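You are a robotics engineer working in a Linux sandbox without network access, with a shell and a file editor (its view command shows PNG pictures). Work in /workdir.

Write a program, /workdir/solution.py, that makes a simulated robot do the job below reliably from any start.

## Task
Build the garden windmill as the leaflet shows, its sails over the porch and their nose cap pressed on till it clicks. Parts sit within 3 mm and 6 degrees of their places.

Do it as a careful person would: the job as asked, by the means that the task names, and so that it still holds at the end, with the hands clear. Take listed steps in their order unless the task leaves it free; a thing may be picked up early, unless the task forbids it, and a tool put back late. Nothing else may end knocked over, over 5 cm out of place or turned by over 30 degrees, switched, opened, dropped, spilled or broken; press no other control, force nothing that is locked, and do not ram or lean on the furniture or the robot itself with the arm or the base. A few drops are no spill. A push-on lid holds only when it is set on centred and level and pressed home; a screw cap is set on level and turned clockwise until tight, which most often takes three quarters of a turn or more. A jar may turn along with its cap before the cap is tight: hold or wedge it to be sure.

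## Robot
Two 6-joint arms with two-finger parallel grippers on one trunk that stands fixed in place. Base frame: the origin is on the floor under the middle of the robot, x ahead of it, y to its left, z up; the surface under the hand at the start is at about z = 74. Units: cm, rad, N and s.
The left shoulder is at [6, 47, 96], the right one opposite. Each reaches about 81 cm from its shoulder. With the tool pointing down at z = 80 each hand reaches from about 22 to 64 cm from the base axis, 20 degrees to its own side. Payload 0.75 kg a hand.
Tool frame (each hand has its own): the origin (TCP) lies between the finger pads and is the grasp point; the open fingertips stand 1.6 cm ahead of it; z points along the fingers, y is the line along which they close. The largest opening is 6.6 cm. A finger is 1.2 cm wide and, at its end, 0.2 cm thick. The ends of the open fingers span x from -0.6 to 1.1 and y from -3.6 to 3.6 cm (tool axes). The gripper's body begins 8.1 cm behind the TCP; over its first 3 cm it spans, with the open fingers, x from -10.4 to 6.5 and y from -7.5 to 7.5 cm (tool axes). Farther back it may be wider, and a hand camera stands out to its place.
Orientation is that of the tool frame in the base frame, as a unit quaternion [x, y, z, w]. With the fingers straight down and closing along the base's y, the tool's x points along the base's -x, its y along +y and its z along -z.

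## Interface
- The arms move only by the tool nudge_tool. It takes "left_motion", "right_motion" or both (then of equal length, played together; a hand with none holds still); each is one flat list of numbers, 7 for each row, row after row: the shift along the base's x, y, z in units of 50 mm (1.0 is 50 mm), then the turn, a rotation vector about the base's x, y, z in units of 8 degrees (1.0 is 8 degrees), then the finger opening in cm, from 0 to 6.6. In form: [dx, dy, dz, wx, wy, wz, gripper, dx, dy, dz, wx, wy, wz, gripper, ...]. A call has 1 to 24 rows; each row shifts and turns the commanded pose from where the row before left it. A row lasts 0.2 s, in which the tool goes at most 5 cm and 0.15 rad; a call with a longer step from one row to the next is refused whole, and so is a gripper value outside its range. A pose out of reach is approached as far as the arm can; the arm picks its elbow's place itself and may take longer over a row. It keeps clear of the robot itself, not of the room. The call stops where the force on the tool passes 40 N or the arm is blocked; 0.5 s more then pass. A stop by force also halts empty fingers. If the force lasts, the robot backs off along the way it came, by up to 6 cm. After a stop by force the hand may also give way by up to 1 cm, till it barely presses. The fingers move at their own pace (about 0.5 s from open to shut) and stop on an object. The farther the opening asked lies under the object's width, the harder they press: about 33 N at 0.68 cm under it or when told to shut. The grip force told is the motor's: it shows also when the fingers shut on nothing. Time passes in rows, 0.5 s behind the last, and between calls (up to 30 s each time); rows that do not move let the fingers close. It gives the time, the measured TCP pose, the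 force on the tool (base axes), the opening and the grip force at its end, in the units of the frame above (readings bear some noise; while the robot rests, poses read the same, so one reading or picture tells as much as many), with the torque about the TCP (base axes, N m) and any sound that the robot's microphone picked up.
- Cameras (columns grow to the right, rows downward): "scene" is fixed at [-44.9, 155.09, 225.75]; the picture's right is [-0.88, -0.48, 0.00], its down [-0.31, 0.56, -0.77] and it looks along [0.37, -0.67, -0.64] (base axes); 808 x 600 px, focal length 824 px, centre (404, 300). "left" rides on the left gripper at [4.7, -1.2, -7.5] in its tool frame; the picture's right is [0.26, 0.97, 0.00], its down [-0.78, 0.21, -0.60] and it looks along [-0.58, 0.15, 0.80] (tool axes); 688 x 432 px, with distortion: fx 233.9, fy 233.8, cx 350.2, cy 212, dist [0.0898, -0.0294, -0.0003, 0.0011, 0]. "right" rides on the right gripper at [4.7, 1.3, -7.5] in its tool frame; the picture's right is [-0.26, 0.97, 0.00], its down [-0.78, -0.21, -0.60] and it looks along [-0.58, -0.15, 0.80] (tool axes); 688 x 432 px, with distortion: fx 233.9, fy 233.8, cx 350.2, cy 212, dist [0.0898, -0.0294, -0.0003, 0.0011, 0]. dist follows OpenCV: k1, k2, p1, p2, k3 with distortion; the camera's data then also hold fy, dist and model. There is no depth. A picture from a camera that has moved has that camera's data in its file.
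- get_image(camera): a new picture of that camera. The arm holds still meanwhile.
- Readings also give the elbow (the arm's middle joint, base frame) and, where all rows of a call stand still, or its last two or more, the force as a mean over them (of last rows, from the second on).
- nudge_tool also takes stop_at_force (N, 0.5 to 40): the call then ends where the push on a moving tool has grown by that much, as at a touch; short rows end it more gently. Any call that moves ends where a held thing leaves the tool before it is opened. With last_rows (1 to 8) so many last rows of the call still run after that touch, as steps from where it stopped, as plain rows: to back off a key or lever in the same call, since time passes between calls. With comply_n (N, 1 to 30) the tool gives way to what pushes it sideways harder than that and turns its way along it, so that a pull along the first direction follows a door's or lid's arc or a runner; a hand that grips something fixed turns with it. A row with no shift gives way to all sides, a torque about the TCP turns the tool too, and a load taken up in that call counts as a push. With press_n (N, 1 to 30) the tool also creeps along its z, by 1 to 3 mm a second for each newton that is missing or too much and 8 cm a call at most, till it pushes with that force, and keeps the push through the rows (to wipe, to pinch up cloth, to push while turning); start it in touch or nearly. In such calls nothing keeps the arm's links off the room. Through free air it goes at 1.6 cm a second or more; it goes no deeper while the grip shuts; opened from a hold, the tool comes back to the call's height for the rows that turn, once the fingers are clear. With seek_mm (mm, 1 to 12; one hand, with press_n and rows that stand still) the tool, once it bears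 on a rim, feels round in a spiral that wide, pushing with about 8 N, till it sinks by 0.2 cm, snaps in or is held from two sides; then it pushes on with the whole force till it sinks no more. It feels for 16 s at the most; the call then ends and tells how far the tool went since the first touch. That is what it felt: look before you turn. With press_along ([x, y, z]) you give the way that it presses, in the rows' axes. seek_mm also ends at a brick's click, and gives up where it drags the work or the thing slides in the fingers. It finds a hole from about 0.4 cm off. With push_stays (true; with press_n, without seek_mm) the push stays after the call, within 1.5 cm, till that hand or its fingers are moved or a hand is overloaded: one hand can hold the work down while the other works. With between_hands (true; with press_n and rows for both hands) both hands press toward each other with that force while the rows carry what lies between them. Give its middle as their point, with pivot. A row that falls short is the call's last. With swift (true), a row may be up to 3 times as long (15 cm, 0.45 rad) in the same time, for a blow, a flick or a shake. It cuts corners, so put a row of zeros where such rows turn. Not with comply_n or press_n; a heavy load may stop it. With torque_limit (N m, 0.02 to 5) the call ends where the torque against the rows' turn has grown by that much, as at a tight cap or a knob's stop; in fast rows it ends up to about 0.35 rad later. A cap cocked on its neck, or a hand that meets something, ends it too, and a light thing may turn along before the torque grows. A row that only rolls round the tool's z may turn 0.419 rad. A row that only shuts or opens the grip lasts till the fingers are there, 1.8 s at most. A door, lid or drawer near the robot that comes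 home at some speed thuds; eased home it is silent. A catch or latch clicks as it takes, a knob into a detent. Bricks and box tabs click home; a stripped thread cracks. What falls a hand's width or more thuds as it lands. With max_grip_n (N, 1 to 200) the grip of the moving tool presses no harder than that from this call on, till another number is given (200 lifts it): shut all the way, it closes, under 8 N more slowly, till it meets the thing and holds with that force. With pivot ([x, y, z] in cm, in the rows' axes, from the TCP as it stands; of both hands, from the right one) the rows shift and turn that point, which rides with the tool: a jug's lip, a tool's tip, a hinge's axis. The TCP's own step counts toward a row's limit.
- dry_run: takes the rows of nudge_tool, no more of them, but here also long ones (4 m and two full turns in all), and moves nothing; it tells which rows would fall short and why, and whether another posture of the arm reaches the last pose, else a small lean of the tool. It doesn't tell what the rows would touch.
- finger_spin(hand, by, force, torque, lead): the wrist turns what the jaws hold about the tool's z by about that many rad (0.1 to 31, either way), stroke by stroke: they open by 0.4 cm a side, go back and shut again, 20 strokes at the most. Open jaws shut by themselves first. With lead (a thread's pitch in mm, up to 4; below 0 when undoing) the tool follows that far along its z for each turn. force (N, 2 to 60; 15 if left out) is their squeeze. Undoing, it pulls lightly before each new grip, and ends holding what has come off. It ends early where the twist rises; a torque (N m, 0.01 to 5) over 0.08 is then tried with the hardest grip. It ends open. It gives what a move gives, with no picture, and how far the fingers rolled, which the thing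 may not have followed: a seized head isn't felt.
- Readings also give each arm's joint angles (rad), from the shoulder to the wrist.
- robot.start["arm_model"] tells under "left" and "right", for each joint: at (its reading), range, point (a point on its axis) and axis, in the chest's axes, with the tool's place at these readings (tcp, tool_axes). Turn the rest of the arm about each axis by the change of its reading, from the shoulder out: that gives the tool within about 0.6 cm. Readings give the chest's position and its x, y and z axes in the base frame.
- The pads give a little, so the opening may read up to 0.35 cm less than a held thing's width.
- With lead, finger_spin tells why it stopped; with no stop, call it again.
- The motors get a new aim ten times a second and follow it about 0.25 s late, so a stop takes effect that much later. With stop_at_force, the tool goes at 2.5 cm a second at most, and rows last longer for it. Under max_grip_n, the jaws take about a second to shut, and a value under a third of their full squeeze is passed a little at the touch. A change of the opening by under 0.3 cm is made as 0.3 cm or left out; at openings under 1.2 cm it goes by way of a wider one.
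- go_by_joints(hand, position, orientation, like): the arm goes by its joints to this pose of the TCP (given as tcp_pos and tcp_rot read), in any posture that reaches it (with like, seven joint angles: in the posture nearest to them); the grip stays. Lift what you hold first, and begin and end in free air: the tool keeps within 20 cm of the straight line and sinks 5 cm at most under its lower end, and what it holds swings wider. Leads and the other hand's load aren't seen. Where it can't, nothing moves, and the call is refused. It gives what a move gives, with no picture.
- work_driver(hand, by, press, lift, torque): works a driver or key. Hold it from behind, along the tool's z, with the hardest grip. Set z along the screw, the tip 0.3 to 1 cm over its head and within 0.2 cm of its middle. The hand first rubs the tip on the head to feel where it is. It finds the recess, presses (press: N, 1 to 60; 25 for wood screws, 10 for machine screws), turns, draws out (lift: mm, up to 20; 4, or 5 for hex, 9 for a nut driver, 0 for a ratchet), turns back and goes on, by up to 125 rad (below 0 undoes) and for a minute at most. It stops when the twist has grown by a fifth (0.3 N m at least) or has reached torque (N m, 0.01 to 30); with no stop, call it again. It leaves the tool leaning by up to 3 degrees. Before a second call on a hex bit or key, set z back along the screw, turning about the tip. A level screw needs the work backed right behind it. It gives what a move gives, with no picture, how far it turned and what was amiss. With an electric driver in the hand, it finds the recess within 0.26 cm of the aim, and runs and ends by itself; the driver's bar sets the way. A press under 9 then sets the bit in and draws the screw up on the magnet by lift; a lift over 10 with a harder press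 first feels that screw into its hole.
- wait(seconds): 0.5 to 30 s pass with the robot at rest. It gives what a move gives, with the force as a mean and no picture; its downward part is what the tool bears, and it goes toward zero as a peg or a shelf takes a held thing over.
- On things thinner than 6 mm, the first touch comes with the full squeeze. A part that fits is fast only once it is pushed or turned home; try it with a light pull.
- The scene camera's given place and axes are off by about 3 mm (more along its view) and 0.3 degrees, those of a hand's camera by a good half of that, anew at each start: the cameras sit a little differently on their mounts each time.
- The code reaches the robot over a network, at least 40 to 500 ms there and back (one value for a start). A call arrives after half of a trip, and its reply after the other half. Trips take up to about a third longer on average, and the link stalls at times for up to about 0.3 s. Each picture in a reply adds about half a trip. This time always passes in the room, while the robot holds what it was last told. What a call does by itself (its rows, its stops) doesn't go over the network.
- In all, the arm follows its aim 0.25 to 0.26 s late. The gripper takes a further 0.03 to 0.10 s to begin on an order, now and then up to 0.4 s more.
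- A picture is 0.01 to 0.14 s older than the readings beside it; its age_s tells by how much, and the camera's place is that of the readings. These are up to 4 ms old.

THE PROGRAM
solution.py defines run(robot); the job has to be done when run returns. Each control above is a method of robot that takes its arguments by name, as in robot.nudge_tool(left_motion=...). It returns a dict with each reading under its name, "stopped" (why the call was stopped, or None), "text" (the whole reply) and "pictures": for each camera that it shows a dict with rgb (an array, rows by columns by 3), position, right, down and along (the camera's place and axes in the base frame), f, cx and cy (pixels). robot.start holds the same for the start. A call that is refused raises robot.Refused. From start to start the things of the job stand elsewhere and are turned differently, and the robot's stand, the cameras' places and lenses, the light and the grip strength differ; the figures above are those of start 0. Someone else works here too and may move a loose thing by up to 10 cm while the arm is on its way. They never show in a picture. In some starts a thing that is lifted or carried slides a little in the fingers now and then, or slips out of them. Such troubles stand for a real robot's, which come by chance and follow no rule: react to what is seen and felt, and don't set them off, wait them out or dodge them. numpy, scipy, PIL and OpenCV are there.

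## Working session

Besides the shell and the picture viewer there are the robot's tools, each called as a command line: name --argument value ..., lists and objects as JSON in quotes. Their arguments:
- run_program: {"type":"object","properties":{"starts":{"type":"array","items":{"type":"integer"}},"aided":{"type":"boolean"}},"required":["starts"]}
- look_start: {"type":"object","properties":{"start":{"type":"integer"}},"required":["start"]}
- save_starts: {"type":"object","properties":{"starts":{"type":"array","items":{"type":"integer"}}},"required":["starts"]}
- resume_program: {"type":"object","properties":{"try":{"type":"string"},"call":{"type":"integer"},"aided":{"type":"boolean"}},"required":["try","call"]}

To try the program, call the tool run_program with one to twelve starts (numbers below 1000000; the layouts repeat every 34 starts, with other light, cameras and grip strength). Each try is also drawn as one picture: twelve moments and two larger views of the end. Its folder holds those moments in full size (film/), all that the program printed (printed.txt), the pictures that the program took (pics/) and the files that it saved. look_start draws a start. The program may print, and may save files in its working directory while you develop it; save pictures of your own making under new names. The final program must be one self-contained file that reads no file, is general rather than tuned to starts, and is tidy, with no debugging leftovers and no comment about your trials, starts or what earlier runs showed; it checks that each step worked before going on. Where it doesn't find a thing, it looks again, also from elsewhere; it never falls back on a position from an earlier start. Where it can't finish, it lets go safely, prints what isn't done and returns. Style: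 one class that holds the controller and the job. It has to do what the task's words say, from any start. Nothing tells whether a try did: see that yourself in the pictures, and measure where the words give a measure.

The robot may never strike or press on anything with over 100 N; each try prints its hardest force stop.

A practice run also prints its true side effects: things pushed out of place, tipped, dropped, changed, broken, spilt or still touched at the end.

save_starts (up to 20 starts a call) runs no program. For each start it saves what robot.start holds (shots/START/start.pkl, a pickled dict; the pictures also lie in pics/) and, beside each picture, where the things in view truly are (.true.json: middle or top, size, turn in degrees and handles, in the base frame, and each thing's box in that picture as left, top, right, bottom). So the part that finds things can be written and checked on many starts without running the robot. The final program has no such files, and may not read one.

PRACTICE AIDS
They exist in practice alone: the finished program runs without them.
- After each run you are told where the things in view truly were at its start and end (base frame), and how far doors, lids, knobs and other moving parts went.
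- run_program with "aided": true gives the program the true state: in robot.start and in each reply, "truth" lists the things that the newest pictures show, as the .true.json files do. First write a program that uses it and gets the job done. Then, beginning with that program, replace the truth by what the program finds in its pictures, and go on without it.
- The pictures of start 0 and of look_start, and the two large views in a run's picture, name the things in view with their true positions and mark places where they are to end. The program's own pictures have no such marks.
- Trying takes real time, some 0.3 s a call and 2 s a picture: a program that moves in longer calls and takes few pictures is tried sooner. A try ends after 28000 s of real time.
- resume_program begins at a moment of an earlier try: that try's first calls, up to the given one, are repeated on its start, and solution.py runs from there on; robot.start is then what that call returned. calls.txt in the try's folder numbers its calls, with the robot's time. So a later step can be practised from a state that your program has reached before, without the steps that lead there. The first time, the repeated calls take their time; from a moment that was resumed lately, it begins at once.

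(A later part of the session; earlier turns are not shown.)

```bash
cd /workdir && ls -la . src dev tmp | head -150
```

```text
.:
total 48
drwxr-xr-x  9 agent agent 4096 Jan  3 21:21 .
drwxr-xr-x 22 root  root  4096 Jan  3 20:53 ..
drwxr-xr-x  2 agent agent 4096 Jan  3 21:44 dev
drwxr-xr-x  2 agent agent 4096 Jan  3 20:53 pics
drwxr-xr-x 48 agent agent 4096 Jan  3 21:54 runs
drwxr-xr-x 39 agent agent 4096 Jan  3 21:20 shots
-rw-r--r--  1 agent agent 4812 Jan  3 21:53 solution.py
drwxr-xr-x  2 agent agent 4096 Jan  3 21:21 src
drwxr-xr-x  3 agent agent 4096 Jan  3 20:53 start0
drwxr-xr-x  2 agent agent 4096 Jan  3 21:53 tmp

dev:
total 60
drwxr-xr-x 2 agent agent 4096 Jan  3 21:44 .
drwxr-xr-x 9 agent agent 4096 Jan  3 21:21 ..
-rw-r--r-- 1 agent agent 4486 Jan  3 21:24 ba.py
-rw-r--r-- 1 agent agent 3972 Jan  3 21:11 base.py
-rw-r--r-- 1 agent agent 2454 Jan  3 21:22 dims.py
-rw-r--r-- 1 agent agent  671 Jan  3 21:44 fing.py
-rw-r--r-- 1 agent agent 1342 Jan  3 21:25 kerr.py
-rw-r--r-- 1 agent agent 1971 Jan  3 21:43 kreg.py
-rw-r--r-- 1 agent agent  754 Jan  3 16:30 mont.py
-rw-r--r-- 1 agent agent  450 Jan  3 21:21 o1.py
-rw-r--r-- 1 agent agent 6603 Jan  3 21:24 shapes.py
-rw-r--r-- 1 agent agent 8093 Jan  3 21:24 vcore.py

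src:
total 12
drwxr-xr-x 2 agent agent 4096 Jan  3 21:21 .
drwxr-xr-x 9 agent agent 4096 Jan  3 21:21 ..
-rw-r--r-- 1 agent agent 1855 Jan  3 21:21 a_geom.py

tmp:
total 13592
drwxr-xr-x 2 agent agent    4096 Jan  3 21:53 .
drwxr-xr-x 9 agent agent    4096 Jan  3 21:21 ..
-rw-r--r-- 1 agent agent 3506254 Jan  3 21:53 a.png
-rw-r--r-- 1 agent agent 2569588 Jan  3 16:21 all0.png
-rw-r--r-- 1 agent agent 2647893 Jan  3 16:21 all12.png
-rw-r--r-- 1 agent agent 2174070 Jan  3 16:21 all24.png
-rw-r--r-- 1 agent agent 1293146 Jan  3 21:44 b.png
-rw-r--r-- 1 agent agent   22660 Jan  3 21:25 ba.pkl
-rw-r--r-- 1 agent agent    4473 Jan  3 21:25 basd.pkl
-rw-r--r-- 1 agent agent     767 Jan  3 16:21 crops.py
-rw-r--r-- 1 agent agent     840 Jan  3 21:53 exp.py
-rw-r--r-- 1 agent agent    1397 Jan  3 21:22 fit_deck.pkl
-rw-r--r-- 1 agent agent    1597 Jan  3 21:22 fit_floor.pkl
-rw-r--r-- 1 agent agent    2951 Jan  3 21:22 fit_foot.pkl
-rw-r--r-- 1 agent agent    1108 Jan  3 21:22 fit_large.pkl
-rw-r--r-- 1 agent agent    1503 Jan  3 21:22 fit_medium.pkl
-rw-r--r-- 1 agent agent    1303 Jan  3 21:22 fit_porch.pkl
-rw-r--r-- 1 agent agent    1630 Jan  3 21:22 fit_rack.pkl
-rw-r--r-- 1 agent agent    1254 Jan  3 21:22 fit_red.pkl
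-rw-r--r-- 1 agent agent    1605 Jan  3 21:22 fit_roof.pkl
-rw-r--r-- 1 agent agent    1504 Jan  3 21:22 fit_small.pkl
-rw-r--r-- 1 agent agent    1658 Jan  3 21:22 fit_white.pkl
-rw-r--r-- 1 agent agent   19959 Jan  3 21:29 kerr_left.pkl
-rw-r--r-- 1 agent agent   27862 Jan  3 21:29 kerr_right.pkl
-rw-r--r-- 1 agent agent     650 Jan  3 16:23 kin.py
-rw-r--r-- 1 agent agent     636 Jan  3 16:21 lay.py
-rw-r--r-- 1 agent agent     635 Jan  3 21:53 p.py
-rw-r--r-- 1 agent agent 1554910 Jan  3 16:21 s0.png
-rw-r--r-- 1 agent agent     412 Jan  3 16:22 u.py
```

```bash
cd /workdir && cat src/a_geom.py dev/base.py dev/vcore.py
```

```text
"""Builds the garden windmill with two arms, guided by the cameras.

Every part has a solid model. Its edges are fitted to the pictures, which gives the place of the
part, of the hand's camera and of whatever the hand holds. Lengths are in cm, angles in rad.
"""
from types import SimpleNamespace as Bag

import cv2
import numpy as np
from scipy.spatial import ConvexHull
from scipy.spatial.transform import Rotation

DEG = np.pi / 180
TABLE = 74.0
HANDS = ("left", "right")


# ---------------------------------------------------------------- poses

def rot_x(a):
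    c, s = np.cos(a), np.sin(a)
    return np.array([[1, 0, 0], [0, c, -s], [0, s, c]])


def rot_y(a):
    c, s = np.cos(a), np.sin(a)
    return np.array([[c, 0, s], [0, 1, 0], [-s, 0, c]])


def rot_z(a):
    c, s = np.cos(a), np.sin(a)
    return np.array([[c, -s, 0], [s, c, 0], [0, 0, 1]])


def frame(position=(0, 0, 0), axes=np.eye(3)):
    pose = np.eye(4)
    pose[:3, :3], pose[:3, 3] = axes, position
    return pose


def upright(x, y, z, yaw=0.0):
    return frame((x, y, z), rot_z(yaw))


def inverse(pose):
    return frame(-pose[:3, :3].T @ pose[:3, 3], pose[:3, :3].T)


def apply(pose, points):
    return np.asarray(points) @ pose[:3, :3].T + pose[:3, 3]


def shifted(pose, by):
    return frame(pose[:3, 3] + by, pose[:3, :3])


def twist(step):
    """The pose of a shift and a rotation vector."""
    return frame(step[:3], Rotation.from_rotvec(step[3:]).as_matrix())


def untwist(pose):
    return np.r_[pose[:3, 3], Rotation.from_matrix(pose[:3, :3]).as_rotvec()]


def yaw_of(pose):
    return np.arctan2(pose[1, 0], pose[0, 0])


def wrap(angle, period=2 * np.pi):
    return (angle + period / 2) % period - period / 2


def length(vector):
    return np.linalg.norm(vector, axis=-1)


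def unit(vector):
    return vector / (length(vector)[..., None] + 1e-12)

import numpy as np, pickle
from scipy.spatial.transform import Rotation as Rot
import cv2
np.set_printoptions(precision=3,suppress=True,linewidth=200)
def rx(a): c,s=np.cos(a),np.sin(a); return np.array([[1,0,0],[0,c,-s],[0,s,c]])
def ry(a): c,s=np.cos(a),np.sin(a); return np.array([[c,0,s],[0,1,0],[-s,0,c]])
def rz(a): c,s=np.cos(a),np.sin(a); return np.array([[c,-s,0],[s,c,0],[0,0,1]])
SH={'left':np.array([6,47,96.]),'right':np.array([6,-47,96.])}
SG={'left':np.array([-1,1,1,-1,1,-1.]),'right':np.ones(6)}
def tool(head=0,pitch=0,roll=0):
    return rz(np.radians(head))@ry(np.pi-np.radians(pitch))@rz(np.radians(roll))
def fk(h,q):
    A=rz(q[0])@ry(q[1]); B=A@ry(q[2]); R=B@rz(q[3])@ry(q[4])@rz(q[5])
    return SH[h]+A@[5.955,0,30]+B@[0,0,30]+19.97*R[:,2],R
def wrap(a): return (a+np.pi)%(2*np.pi)-np.pi
def ik(h,p,R):
    w=np.array(p)-19.97*R[:,2]-SH[h]
    q0=np.arctan2(w[1],w[0]); r=np.hypot(w[0],w[1]); D=np.hypot(r,w[2])
    L1=np.hypot(30,5.955); b=np.arctan2(5.955,30)
    c=(D*D-L1*L1-900)/(2*L1*30)
    if abs(c)>1: return None
    e=np.arccos(c); q3=e+b
    q1=np.arctan2(r,w[2])-np.arctan2(30*np.sin(e),L1+30*np.cos(e))-b
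    M=(rz(q0)@ry(q1+q3)).T@R
    q5=np.arccos(np.clip(M[2,2],-1,1)); q4=np.arctan2(M[1,2],M[0,2]); q6=np.arctan2(M[2,1],-M[2,0])
    if abs(q4)>np.pi/2+0.3: q4,q5,q6=wrap(q4+np.pi),-q5,wrap(q6+np.pi)
    return np.array([q0,q1,q3,q4,q5,q6])
def az(h,p): return np.degrees(np.arctan2(p[1]-SH[h][1],p[0]-SH[h][0]))
class X:
    def __init__(s,robot):
        s.r=robot; s.last=robot.start
        s.c={h:np.delete(robot.start['arm_model'][h]['at'],2)*SG[h] for h in ('left','right')}
        s.g={'left':6.6,'right':6.6}
        s.log=[]
    def pose(s,h):
        return np.array(s.last[h+'_tcp_pos']),Rot.from_quat(s.last[h+'_tcp_rot']).as_matrix()
    def q(s,h): return np.delete(s.last[h+'_joint angles'],2)*SG[h]
    def send(s,h,qs,**kw):
        rows=[];p0,R0=fk(h,s.c[h])
        for q in qs:
            p,R=fk(h,q)
            rows.append(list((p-p0)/5)+list(np.degrees(Rot.from_matrix(R@R0.T).as_rotvec())/8)+[s.g[h]]); p0,R0=p,R
        for i in range(0,len(rows),24):
            s.last=s.r.nudge_tool(**{h+'_motion':[float(x) for r in rows[i:i+24] for x in r]},**kw)
            s.note()
        s.c[h]=np.array(qs[-1])
        s.log.append((h,s.c[h].copy(),s.q(h),{k:v for k,v in s.last.items() if k!='pictures'}))
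    def note(s):
        for l in s.last['text'].split('\n'):
            if not l.startswith(('time','left_','right_','chest','left joints','right joints')): print('NOTE',l)
    def joints(s,h,q,step=3,**kw):
        (p0,R0),(p,R)=fk(h,s.c[h]),fk(h,q)
        n=int(max(1,np.ceil(max(np.linalg.norm(p-p0)/step,Rot.from_matrix(R@R0.T).magnitude()/0.1,np.abs(q-s.c[h]).max()/0.08))))
        s.send(h,[s.c[h]+(q-s.c[h])*(i+1)/n for i in range(n)],**kw)
    def pic(s,c,name):
        r=s.r.get_image(camera=c)
        r=dict(r); r['read']={k:v for k,v in s.last.items() if k not in('pictures',)}; r['cmd']={h:s.c[h].copy() for h in s.c}
        pickle.dump(r,open(name+'.pkl','wb'))
        cv2.imwrite(name+'.png',r['pictures'][c]['rgb'][:,:,::-1])
        return r
CAM={'left':(np.array([4.7,-1.2,-7.5]),np.array([[0.2588,0.9659,0],[-0.7765,0.2081,-0.5948],[-0.5745,0.1539,0.8039]]).T),
     'right':(np.array([4.7,1.3,-7.5]),np.array([[-0.2588,0.9659,0],[-0.7765,-0.2081,-0.5948],[-0.5745,-0.1539,0.8039]]).T)}
def view(h,t,R,dist,up=15):
    c,C=CAM[h]
    d=C@np.array([0,-np.sin(np.radians(up)),np.cos(np.radians(up))])
    return np.array(t)-R@(c+dist*d)
def sync(x,h,p):
    R=tool(az(h,p),0)
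    x.last=x.r.go_by_joints(hand=h,position=list(p),orientation=list(Rot.from_matrix(R).as_quat())); x.c[h]=ik(h,p,R)
def go(x,h,q,n=2):
    x.joints(h,q-np.array([0,0.03,0,0,0,0]))
    for i in range(n):
        e=q-x.q(h)
        if np.abs(e).max()<0.01: break
        x.joints(h,x.c[h]+np.clip(e,-.06,.06))
def ok(q): return q is not None and 0.45<q[2]<2.5 and abs(q[4])>0.25 and abs(q[5])<2.95
exec(open('/workdir/src/a_geom.py').read())
np.set_printoptions(precision=3,suppress=True,linewidth=200)
COLOURS=dict(table=(215,180,120),green=(62,122,92),brick=(200,100,78),slab=(155,153,146),white=(238,236,230),pale=(238,198,132),
  thatch=(172,142,86),tar=(80,78,74),red=(230,68,55),cream=(238,230,190),yellow=(245,205,50),rack=(135,98,58),block=(175,130,80),iron=(58,54,50),
  plank=(205,165,102),pane=(50,50,50),door=(40,85,55))
def box(x0,x1,y0,y1,z0,z1): return np.array([(x,y,z) for x in (x0,x1) for y in (y0,y1) for z in (z0,z1)],float)
def post(w,d,z0,z1): return box(-w/2,w/2,-d/2,d/2,z0,z1)
def lathe(n,*rings):
    a=(np.arange(n)+.5)*2*np.pi/n
    return np.array([(w/2/np.cos(np.pi/n)*np.cos(t),w/2/np.cos(np.pi/n)*np.sin(t),z) for w,z in rings for t in a])
def prism(outline,y0,y1): return np.array([(x,y,z) for y in (y0,y1) for x,z in outline],float)
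def around(n,solids): return [(v@rot_z(k*2*np.pi/n).T,c) for k in range(n) for v,c in solids]
def make_model(shapes,spacing=0.25):
    solids=[];ia=[];ib=[];tt=[];base=0
    for verts,colour in shapes:
        hull=ConvexHull(verts)
        _,first=np.unique(hull.equations.round(4)+0.0,axis=0,return_index=True)
        planes=hull.equations[first]
        on=np.abs(verts@planes[:,:3].T+planes[:,3])<1e-3
        for a,b in zip(*np.nonzero(np.triu(on.astype(int)@on.T,1)>=2)):
            n=int(round(length(verts[a]-verts[b])/spacing))
            ia+=[base+a]*n; ib+=[base+b]*n; tt+=list((np.arange(n)+.5)/max(n,1))
        solids.append(Bag(verts=verts,planes=planes,colour=np.array(COLOURS[colour],float))); base+=len(verts)
    V=np.vstack([s.verts for s in solids]); ia,ib,tt=np.array(ia),np.array(ib),np.array(tt)
    P=V[ia]+(V[ib]-V[ia])*tt[:,None]
    keep=np.ones(len(P),bool)
    for s in solids: keep&=(P@s.planes[:,:3].T+s.planes[:,3]).max(1)>-1e-3
    return Bag(solids=solids,verts=V,points=P[keep],tangents=unit(V[ib]-V[ia])[keep],ia=ia[keep],ib=ib[keep],tt=tt[keep])
def cast(bodies,rays):
    """bodies: (model, pose in camera). rays (M,2) normalised."""
    d=np.c_[rays,np.ones(len(rays))]
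    depth=np.full(len(d),np.inf);colour=np.zeros((len(d),3));normal=np.zeros((len(d),3));owner=np.full(len(d),-1)
    for k,(model,pose) in enumerate(bodies):
        def within(verts,idx):
            v=apply(pose,verts)
            if v[:,2].max()<0.3: return idx[:0]
            if v[:,2].min()<0.3: return idx
            v=v[:,:2]/v[:,2:]; r=rays[idx]
            return idx[((r>=v.min(0))&(r<=v.max(0))).all(1)]
        near=within(model.verts,np.arange(len(d)))
        if not len(near): continue
        for s in model.solids:
            i=within(s.verts,near)
            if not len(i): continue
            n=s.planes[:,:3]@pose[:3,:3].T; o=n@pose[:3,3]-s.planes[:,3]
            nd=d[i]@n.T+1e-12; t=o/nd
            tin=np.where(nd<0,t,-np.inf); f=tin.argmax(1); tin=tin.max(1)
            hit=(tin<np.where(nd>0,t,np.inf).min(1))&(tin>0)&(tin<depth[i]); i=i[hit]
            depth[i]=tin[hit];colour[i]=s.colour;normal[i]=n[f[hit]];owner[i]=k
    return depth,colour,normal,owner
def tones(rgb):
    r,g,b=rgb[...,0],rgb[...,1],rgb[...,2]; s=r+g+b+60
    return np.stack([s/520,3.5*(r-g)/s,1.6*(r+g-2*b)/s],-1)
MAPS={}
def prepare(pic):
    rgb=pic['rgb'];f=pic['f'];h,w=rgb.shape[:2]
    if 'dist' in pic:
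        K=np.array([[f,0,pic['cx']],[0,pic['fy'],pic['cy']],[0,0,1]]);K2=K.copy();K2[1,1]=f
        rgb=cv2.undistort(rgb,K,np.array(pic['dist']),None,K2)
    A=np.array([pic['right'],pic['down'],pic['along']]).T
    pose=frame(pic['position'],Rotation.from_matrix(A).as_matrix())
    free=np.zeros((h,w),np.uint8);free[3:-3,3:-3]=1
    free&=cv2.erode((rgb.max(2)>0).astype(np.uint8),np.ones((7,7)))
    return Bag(rgb=rgb,f=f,centre=np.array([pic['cx'],pic['cy']]),pose=pose,free=free,tone=tones(cv2.GaussianBlur(rgb.astype(np.float32),(0,0),0.6)).astype(np.float32))
def project(view,P): return P[...,:2]/np.maximum(P[...,2:],1e-3)*view.f+view.centre
def lookup(img,uv):
    uv=np.asarray(uv,np.float32); sh=uv.shape[:-1]; uv=uv.reshape(sh[0],-1,2)
    out=cv2.remap(img,uv,None,cv2.INTER_LINEAR,borderMode=cv2.BORDER_CONSTANT)
    return out.reshape(sh+img.shape[2:])
def outline(view,bodies,up,which=None):
    """visible edge samples"""
    P=[];T=[];B=[];I=[]
    for k,(m,pose) in enumerate(bodies):
        if which is not None and k not in which: continue
        p=apply(pose,m.points); ok=(p[:,2]>2)&(lookup(view.free,project(view,p))>0)
        i=np.nonzero(ok)[0]
        P.append(p[i]);T.append(m.tangents[i]@pose[:3,:3].T);B.append(np.full(len(i),k));I.append(i)
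    P,T,B,I=map(np.concatenate,(P,T,B,I))
    r=P[:,:2]/P[:,2:]; t=T[:,:2]-r*T[:,2:]; span=length(t)*view.f/P[:,2]; t=unit(t); n=np.c_[-t[:,1],t[:,0]]
    depth,colour,normal,owner=cast(bodies,np.r_[r-2e-4*n,r+2e-4*n]); N=len(P)
    shade=np.where(owner<0,1,0.42+0.58*np.clip(normal@up,-0.2,1)); colour[owner<0]=COLOURS['table']
    tone=tones(colour*shade[:,None]); step=tone[N:]-tone[:N]
    near=np.minimum(depth[:N],depth[N:])
    ok=(np.abs(near-P[:,2])<0.03+0.002*P[:,2])&(length(step)>0.1)
    return Bag(points=P[ok],normals=n[ok],step=step[ok],body=B[ok],index=I[ok],open=((owner[:N]<0)|(owner[N:]<0))[ok],span=span[ok])
def response(change,step,open_):
    size=length(change); cos=(change*unit(step)).sum(-1)/(size+1e-6)
    return size*np.maximum(np.clip(cos,0,1)**2,0.15*open_)
def candidates(view,e,reach):
    s=np.arange(-reach-1.5,reach+1.6,0.5); uv=project(view,e.points); t=np.c_[e.normals[:,1],-e.normals[:,0]]
    line=uv[:,None]+s[None,:,None]*e.normals[:,None]
    prof=sum(lookup(view.tone,line+k*t[:,None]) for k in (-1.2,0,1.2))/3
    r=response(prof[:,4:]-prof[:,:-4],e.step[:,None],e.open[:,None])
    a,b,c=r[:,:-2],r[:,1:-1],r[:,2:]
    peak=(b>a)&(b>=c)&(b>0.03)
    off=s[3:-3]+0.25*(c-a)/np.maximum(2*b-a-c,1e-6)*peak
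    ref=0.04+0.25*length(e.step)[:,None]
    return off,peak*b*b/(b*b+ref*ref)
def jacobian(view,e,pose):
    """pixels along normal per twist of frame `pose` (in camera)."""
    P=e.points; g=np.c_[e.normals,-(e.normals*P[:,:2]).sum(1)/P[:,2]]*view.f/P[:,2:]
    g=g@pose[:3,:3]; p=apply(inverse(pose),P)
    return np.c_[g,np.cross(p,g)]
def solve(J,off,q,info,pull,sigmas,wt=1):
    x=np.zeros(J.shape[1]); rows=np.arange(len(J))
    for sg in sigmas:
        d=off-(J@x)[:,None]; like=q/(1+(d/sg)**2)**2; b=like.argmax(1)
        w=like[rows,b]*wt; y=off[rows,b]
        H=(J*w[:,None]).T@J/sg**2*0.25+info
        x=np.linalg.solve(H,(J*w[:,None]).T@y/sg**2*0.25+pull)
    return x,H,w,y-J@x
def slide(view,e,reach,step=2):
    if not hasattr(view,'grad'):
        t=cv2.GaussianBlur(view.tone,(0,0),1.3); view.grad=[cv2.Sobel(t,-1,1,0)/2,cv2.Sobel(t,-1,0,1)/2]
    k=np.linspace(0,len(e.points)-1,min(200,len(e.points))).astype(int)
    g=np.arange(-reach,reach+1,step); S=np.stack(np.meshgrid(g,g),-1).reshape(-1,2)
    uv=project(view,e.points[k])[:,None]+S
    ch=lookup(view.grad[0],uv)*e.normals[k,0,None,None]+lookup(view.grad[1],uv)*e.normals[k,1,None,None]
    r=response(ch,e.step[k,None],e.open[k,None]); ref=0.04+0.25*length(e.step[k])[:,None]
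    sc=(r*r/(r*r+ref*ref)).mean(0)
    return S[sc.argmax()],sc.max()
def draw(view,e,box=None,scale=3,w=None):
    uv=project(view,e.points)
    if box is None:
        box=np.r_[np.maximum(uv.min(0)-12,0),uv.max(0)+12].astype(int)
    im=cv2.resize(view.rgb[box[1]:box[3],box[0]:box[2],::-1],None,fx=scale,fy=scale,interpolation=cv2.INTER_CUBIC)
    for i,p in enumerate((uv-box[:2]+.5)*scale-.5):
        cv2.circle(im,tuple(int(round(v*16)) for v in p),16,(255,255,0) if w is None or w[i]>0.25 else (255,0,255),-1,cv2.LINE_AA,4)
    return im
def sheet(ims,cols,size,name):
    out=[]
    for im in ims:
        s=min(size[0]/im.shape[1],size[1]/im.shape[0]); im=cv2.resize(im,None,fx=s,fy=s,interpolation=cv2.INTER_AREA)
        out.append(cv2.copyMakeBorder(im,0,max(0,size[1]-im.shape[0]),0,max(0,size[0]-im.shape[1]),0)[:size[1],:size[0]])
    while len(out)%cols: out.append(np.zeros_like(out[0]))
    cv2.imwrite(name,np.vstack([np.hstack(out[i:i+cols]) for i in range(0,len(out),cols)]))
```

```bash
cd /workdir && cat dev/shapes.py dev/kreg.py dev/fing.py dev/mont.py; cat tmp/exp.py
```

```text
from vcore import *
def window(w,h,z,y_of,t=0.06,f=0.2):
    def pl(w,z0,z1,t): return np.array([(x,-y_of(zz)-d,zz) for x in (-w/2,w/2) for zz in (z0,z1) for d in (-0.05,t)])
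    return [(pl(w,z-h/2,z+h/2,t),'white')]
def foot(p):
    return [(post(15,15,0,p.hs),'slab'),(lathe(8,(p.w0,p.hs),(p.w1,p.h)),'brick'),(post(p.peg,p.peg,p.h,p.top),'pale'),
      (box(-p.fx-p.ft,-p.fx,-p.fy,-p.w0/2+.1,p.hs,p.fz),'white'),(box(p.fx,p.fx+p.ft,-p.fy,-p.w0/2+.1,p.hs,p.fz),'white'),(box(-p.fx-p.ft,p.fx+p.ft,-p.fy-p.ft,-p.fy,p.hs,p.fz),'white')]
def deck(p):
    t=np.tan(np.pi/8)
    def wall(a,b): return np.array([(s*r*t,-r,z) for s in (-1,1) for r in (a,b) for z in (p.hp,p.hw)])
    c=np.array([(p.sl,-p.r1,0),(p.sl,-p.r2,0)]); c2=(c*[-1,1,1])@rot_z(np.pi/4).T
    c=np.vstack([c,c2,[(p.r2*t,-p.r2,0)]])
    return [(lathe(8,(2*p.r3,p.z0),(2*p.r3,p.hp)),'plank'),(lathe(8,(p.wc,0),(p.wc,p.h)),'white'),(post(p.peg,p.peg,p.h,p.top),'pale')]+around(8,[(wall(p.r0,p.r1),'green'),(wall(p.r2,p.r3),'green'),(np.vstack([c+[0,0,p.hp],c+[0,0,p.hw]]),'green')])
def storey(p):
    return [(lathe(8,(p.w0,0),(p.w1,p.h)),'thatch'),(post(p.peg,p.peg,p.h,p.top),'pale')]+around(4,window(p.ww,p.wh,p.wz,lambda z:(p.w0+(p.w1-p.w0)*z/p.h)/2))
def floor(p):
    s=[(box(-p.w/2,p.w/2,-p.l/2,p.l/2,0,p.h),'green'),(box(-p.tx,p.tx,p.ge,p.tb,p.h,p.top),'pale')]
    for k in (-1,1):
        s+=[(box(k*p.gx,k*p.tx,p.c1,p.ge,p.h,p.top),'pale'),(box(k*p.gx,k*p.tx,p.tf,p.c0,p.h,p.top),'pale'),(box(k*p.cx,k*p.tx,p.c0,p.c1,p.h,p.top),'pale')]
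    return s
def porch(p):
    return [(box(-p.w/2,p.w/2,-p.d/2,p.d/2,0,p.h),'white'),(prism([(-p.rw/2,p.h),(p.rw/2,p.h),(0,p.top)],-p.d/2,p.d/2),'red'),(box(-p.dw/2,p.dw/2,-p.d/2-.05,-p.d/2+.05,p.d0,p.d1),'door')]
def railing(p):
    return [(post(5.4,.5,0,p.b),'white'),(post(5.4,.5,p.t,3.2),'white')]+[(post(p.bw,p.bt,p.b,p.t)+[(k-3)*p.sp,0,0],'white') for k in range(7)]
def rack(p):
    s=[(post(p.w,p.l,0,p.h),'rack')]
    for k in range(4):
        y=(k-1.5)*p.row
        s+=[(box(-p.rl/2,p.rl/2,y+j*p.g,y+j*p.g2,p.h,p.hr),'rack') for j in (-1,1)]
        s+=[(v+[j*p.col/2,y,1.0],c) for j in (-1,1) for v,c in railing(p)]
    return s
def sails(col):
    def f(p):
        a=p.hub/2
        return around(2,[(box(p.hx/2,a,-p.huby/2,p.huby/2,0,p.h),'green'),(box(-p.hx/2,p.hx/2,p.hy/2,p.huby/2,0,p.h),'green'),(box(a,p.L,-p.sw/2,p.sw/2,p.s0,p.s1),'green'),(box(p.b0,p.b1,-p.bw,-p.sw/2,p.z0,p.z1),col)])
    return f
def roof(p):
    arc=[(p.w/2*np.cos(a),p.h0+(p.h-p.h0)*np.sin(a)) for a in np.linspace(0,np.pi,11)]
    arc2=[((p.w/2-p.e)*np.cos(a),p.h0+(p.h-p.h0-p.e)*np.sin(a)) for a in np.linspace(0,np.pi,11)]
    y0,y1=-p.l/2-.03,-p.l/2+.1
    return [(prism([(-p.w/2,0),(p.w/2,0)]+arc,-p.l/2,p.l/2),'tar'),(prism(arc2,y0,y1),'pale'),(box(p.n,p.f,y0,y1,0,p.h0),'pale'),(box(-p.f,-p.n,y0,y1,0,p.h0),'pale'),
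       (box(-p.n,p.n,y0-.01,y1,p.h0,p.nh),'hole'),(prism([(-p.hw/2,3),(p.hw/2,3),(-p.hw/2,p.h-.04),(p.hw/2,p.h-.04),(0,p.h+.02)],p.hy-p.hl/2,p.hy+p.hl/2),'hole')]
def shaft(p):
    s=[(post(p.t,1.6,0,p.z1),'iron'),(post(2,1.6,p.c0,p.c1),'iron'),(post(p.t2,p.d2,p.z1,p.z2),'iron'),(post(p.t3,p.d3,p.z2,p.z3),'iron'),(lathe(12,(p.pin,p.z3),(p.pin,10.7),(p.pin/2,10.9)),'iron')]
    return [(v+[0,0,.6],c) for v,c in s]+[(box(-p.bw/2,p.bw/2,p.y0,p.y1,0,p.bh),'block'),(box(-p.bw/2,p.bw/2,p.y2,p.y0,0,p.bl),'block'),(post(p.hw,p.hw,p.bl-.1,p.bl+.01)+[0,p.hy,0],'hole')]
def fin(p):
    return [(lathe(12,(p.pin,0),(p.pin,p.z0)),'red'),(lathe(16,(p.d,p.z0),(p.d,p.z1),(p.d*.5,p.z2)),'red'),(lathe(12,*[(p.b*np.sin(a),p.zb-p.bh/2*np.cos(a)) for a in (.5,1.05,1.6,2.2,2.85)]),'red')]
def nose(p):
    return [(lathe(20,(p.d,0),(p.d,p.h),(p.d*.65,p.h+(p.top-p.h)*.62),(p.d*.15,p.top)),'yellow')]
COLOURS['hole']=(15,15,15)
S=dict(
 foot=(foot,dict(hs=1.3,w0=9.6,w1=9.6,h=6,peg=3,top=7.2,fx=1.4,ft=.3,fy=6.8,fz=1.8),['top']),
 deck=(deck,dict(z0=0,hp=1.3,hw=1.8,r0=7.1,r1=7.4,r2=8.0,r3=8.3,sl=2.75,wc=9.2,h=2,peg=3,top=3.2),['r3','top']),
 large=(storey,dict(w0=9.2,w1=8,h=4.6,peg=3,top=5.8,ww=1.5,wh=1.8,wz=2.3),['w0','top']),
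 medium=(storey,dict(w0=8,w1=6.8,h=4.4,peg=3,top=5.6,ww=1.3,wh=1.8,wz=2.2),['w0','top']),
 small=(storey,dict(w0=6.8,w1=5.6,h=4.2,peg=3,top=5.4,ww=1.2,wh=1.6,wz=2.1),['w0','top']),
 floor=(floor,dict(w=5.8,l=7.7,h=1.8,top=2.6,tx=1.85,tb=3.4,ge=2.95,gx=.5,c0=-2.9,c1=-2.05,cx=1.1,tf=-3.4),['w','top']),
 porch=(porch,dict(w=2.6,d=1.7,h=3.1,rw=2.6,top=3.9,dw=1.5,d0=.5,d1=2.8),['w','top']),
 rack=(rack,dict(w=14,l=12.6,h=1,row=3.4,rl=13.5,g=.3,g2=.7,hr=1.7,col=7,b=1,t=2.7,bw=.4,bt=.35,sp=.82),['row','col']),
 white=(sails('cream'),dict(hub=2.65,huby=2.65,hx=.85,hy=1.25,h=1.0,L=11,sw=.6,s0=0,s1=.45,b0=3.05,b1=11,bw=3.25,z0=0.1,z1=.3),['s0','z0']),
 red=(sails('red'),dict(hub=2.65,huby=2.65,hx=.9,hy=.65,h=1.0,L=11,sw=.6,s0=0,s1=.45,b0=3.05,b1=11,bw=3.25,z0=0.1,z1=.3),['s0','z0']),
 roof=(roof,dict(w=5.8,l=7.8,h0=1.3,h=4.1,e=.3,n=.5,f=1.9,nh=1.7,hw=.65,hl=.65,hy=0),[]),
 shaft=(shaft,dict(t=.8,z1=7.7,c0=5.1,c1=5.8,t2=.8,d2=1.2,z2=8.9,t3=.6,d3=.8,z3=10,pin=.4,bw=6,y0=-2.5,y1=2.5,y2=-8,bh=3.6,bl=2.4,hw=.7,hy=-5.5),[]),
 fin=(fin,dict(pin=.5,z0=1,d=1.3,z1=2.5,z2=2.8,b=1.1,bh=1.2,zb=3.4),[]),
 nose=(nose,dict(d=2.2,h=1.6,top=2.2),[]),
)
POSE=dict(foot=(47.8,-4.8,-94),deck=(51.1,18.55,-86),large=(59.3,39,-27),medium=(46,34.9,79),small=(30.8,38.8,-144),floor=(30.9,-6.6,108),porch=(58.6,7.4,-173),rack=(34.1,15.35,-88.5),
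  white=(46,-26.5,93),red=(55.7,-27.3,96.5),roof=(35.7,-26.4,24.2),shaft=(37.3,-43.5,-79),fin=(31.3,-35.5,0),nose=(34.7,6.2,0))
import pickle,glob,json,os
def load(f):
    r=pickle.load(open(f,'rb')); h=list(r['pictures'])[0]; v=prepare(r['pictures'][h]); v.hand=h; v.name=f.split('/')[-1][:-4]; v.rec=r
    poly={'right':[[(280,176),(292,198),(250,432),(0,432),(0,280),(90,262),(150,250)],[(426,137),(688,140),(688,432),(560,432),(426,170)]],
          'left':[[(272,134),(275,170),(130,432),(0,432),(0,130)],[(424,175),(560,245),(688,275),(688,432),(455,432),(415,198)]]}.get(h,[])
    for p in poly: cv2.fillPoly(v.free,[np.array(p)],0)
    return v
def ortho(v,pose,z,ext,res=40):
    """pose: object in camera"""
    xs=np.arange(ext[0],ext[1],1/res); ys=np.arange(ext[3],ext[2],-1/res); X,Y=np.meshgrid(xs,ys)
    uv=project(v,apply(pose,np.stack([X,Y,np.full_like(X,z)],-1)))
    im=cv2.remap(v.rgb[:,:,::-1],uv.astype(np.float32),None,cv2.INTER_CUBIC)
    for x in range(int(np.ceil(ext[0])),int(ext[1])+1):
        for y in range(int(np.ceil(ext[2])),int(ext[3])+1):
            cv2.drawMarker(im,(int(round((x-ext[0])*res)),int(round((ext[3]-y)*res))),(255,0,255) if x and y else (255,255,0),0,5)
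    return im
from shapes import *
import base
from scipy.optimize import least_squares
def F(h,q): p,R=base.fk(h,q); return frame(p,R)
def chain(q):
    A=rot_z(q[0]); B=A@rot_y(q[1]); C=B@rot_y(q[2]); D=C@rot_z(q[3]); E=D@rot_y(q[4]); G=E@rot_z(q[5])
    el=B@[5.955,0,30]; w=el+C@[0,0,30]
    return np.array([[0,0,0],[0,0,0],el,w,w,w]),np.array([A[:,2],B[:,1],C[:,1],D[:,2],E[:,1],G[:,2]]),G
def torque(q):
    P,A,G=chain(q)
    m=[(1,.79,P[2]*.7),(2,.32,P[2]+(P[3]-P[2])*.35),(3,.41,P[2]+(P[3]-P[2])*.85),(5,.75,P[3]+G@[-1.5,0,9.5])]
    return np.array([sum(np.cross(c-P[j],[0,0,-9.81*w])@A[j]/100 for k,w,c in m if k>=j) for j in range(6)])
for h in ('right','left'):
    rows=pickle.load(open(f'/workdir/tmp/kerr_{h}.pkl','rb'))
    print(h,len(rows),np.median([r[4] for r in rows],0))
    for name,use in (('off+mount',range(12)),('+sag',range(18)),('+sag+scale',range(24)),('+sag+lash',list(range(18))+list(range(24,30))),('+sag+base',list(range(18))+list(range(30,36))),('all',range(36))):
        use=list(use)
        sd=np.r_[[.04]*6,[.17]*3,[.003]*3,[.005,.005,.005,.03,.03,.03],[.01]*6,[.01]*6,[.3]*3,[.005]*3]
        def res(x,raw=False):
            p=np.zeros(36);p[use]=x*sd[use]; out=[]
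            for n,q,e,M,s,T in rows:
                t=torque(q)
                pred=inverse(F(h,q))@frame(base.SH[h])@twist(p[30:])@frame(-base.SH[h])@F(h,q+p[:6]+p[12:18]*t+p[18:24]*(q-[0,.6,1.4,0,1,0])+p[24:30]*np.tanh(t/.05))@M@twist(p[6:12])
                d=untwist(frame((0,0,-14))@inverse(pred)@twist(e)@M@frame((0,0,14))); out.append(d)
            out=np.array(out)
            if raw: return out,p
            return np.r_[(out/[.05,.05,.05,.003,.003,.003]).ravel(),x]
        x=least_squares(res,np.zeros(len(use)),loss='soft_l1').x; o,p=res(x,True)
        print('%-11s'%name,'mad',(np.median(np.abs(o),0)*1.48*[10,10,10,57,57,57]).round(2),'rms',(o.std(0)*[10,10,10,57,57,57]).round(2))
        if name in('+sag','all'): print((p.reshape(6,6)*1000).round(1))
from shapes import *
MT={'right':twist(np.array([4.6609, 1.2449, -7.4025, -0.4472, -0.5835, 1.7606]))@twist(np.array([-130.5,-98.6,-312.6,-1.2,0.1,0.4])/1e3),
    'left':twist(np.array([4.616,-1.412,-7.306,-0.5433,-0.4193,1.2662]))@twist(np.array([178.3,148.7,-370.5,-0.5,0,-0.3])/1e3)}
if __name__=='__main__':
  ims=[]
  for h,sg in (('right',-1),('right',1),('left',1),('left',-1)):
    v=load(f'/workdir/runs/010_start0/f_{h}6.6.pkl'); v.rgb=(255*(v.rgb/255.)**.5).astype(np.uint8)
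    plane=frame((0,sg*3.295,0),np.array([[1,0,0],[0,0,1],[0,-1,0]]).T)
    ims.append(ortho(v,inverse(MT[h])@plane,0,(-3,5,-8,3),60))
  cv2.imwrite('/workdir/tmp/a.png',np.hstack(ims))
import cv2,numpy as np,sys,glob
# mont.py out cols scale [crop x0,y0,x1,y1 | -] files...
out,cols,sc,crop=sys.argv[1],int(sys.argv[2]),float(sys.argv[3]),sys.argv[4]
ims=[]
for f in sys.argv[5:]:
    im=cv2.imread(f)
    if crop!='-':
        a,b,c,d=map(int,crop.split(',')); im=im[b:d,a:c]
    im=cv2.resize(im,None,fx=sc,fy=sc,interpolation=cv2.INTER_CUBIC if sc>1 else cv2.INTER_AREA)
    cv2.putText(im,f.split('/')[-1][:-4],(3,14),0,0.5,(255,0,255),1)
    ims.append(im)
H=max(i.shape[0] for i in ims);W=max(i.shape[1] for i in ims)
ims=[cv2.copyMakeBorder(i,0,H-i.shape[0],0,W-i.shape[1],0) for i in ims]
while len(ims)%cols: ims.append(np.zeros_like(ims[0]))
cv2.imwrite(out,np.vstack([np.hstack(ims[i:i+cols]) for i in range(0,len(ims),cols)]))
def run(robot):
    x=X(robot)
    for i,(px,py,head,pitch) in enumerate(((30,13,-15,-5),(40,13,-15,4),(50,14,-18,17),(52,38,-15,15),(42,42,-15,3),(30,42,-15,-5))):
        rows={}
        for h,s in (('left',1),('right',-1)):
            q=ik(h,[px,s*py,106],tool(s*head,pitch)); p0,R0=fk(h,x.c[h]); r=[]
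            for k in range(10):
                p,R=fk(h,x.c[h]+(q-x.c[h])*(k+1)/10)
                r+=list((p-p0)/5)+list(np.degrees(Rot.from_matrix(R@R0.T).as_rotvec())/8)+[6.6]; p0,R0=p,R
            rows[h+'_motion']=[float(v) for v in r]; x.c[h]=q
        x.last=robot.nudge_tool(**rows); x.note()
        for h in ('left','right')+(('scene',) if i==5 else ()):
            r=dict(robot.get_image(camera=h)); r['read']={k:v for k,v in x.last.items() if k not in('pictures',)}
            pickle.dump(r,open(f'{h}{i}.pkl','wb'))
```

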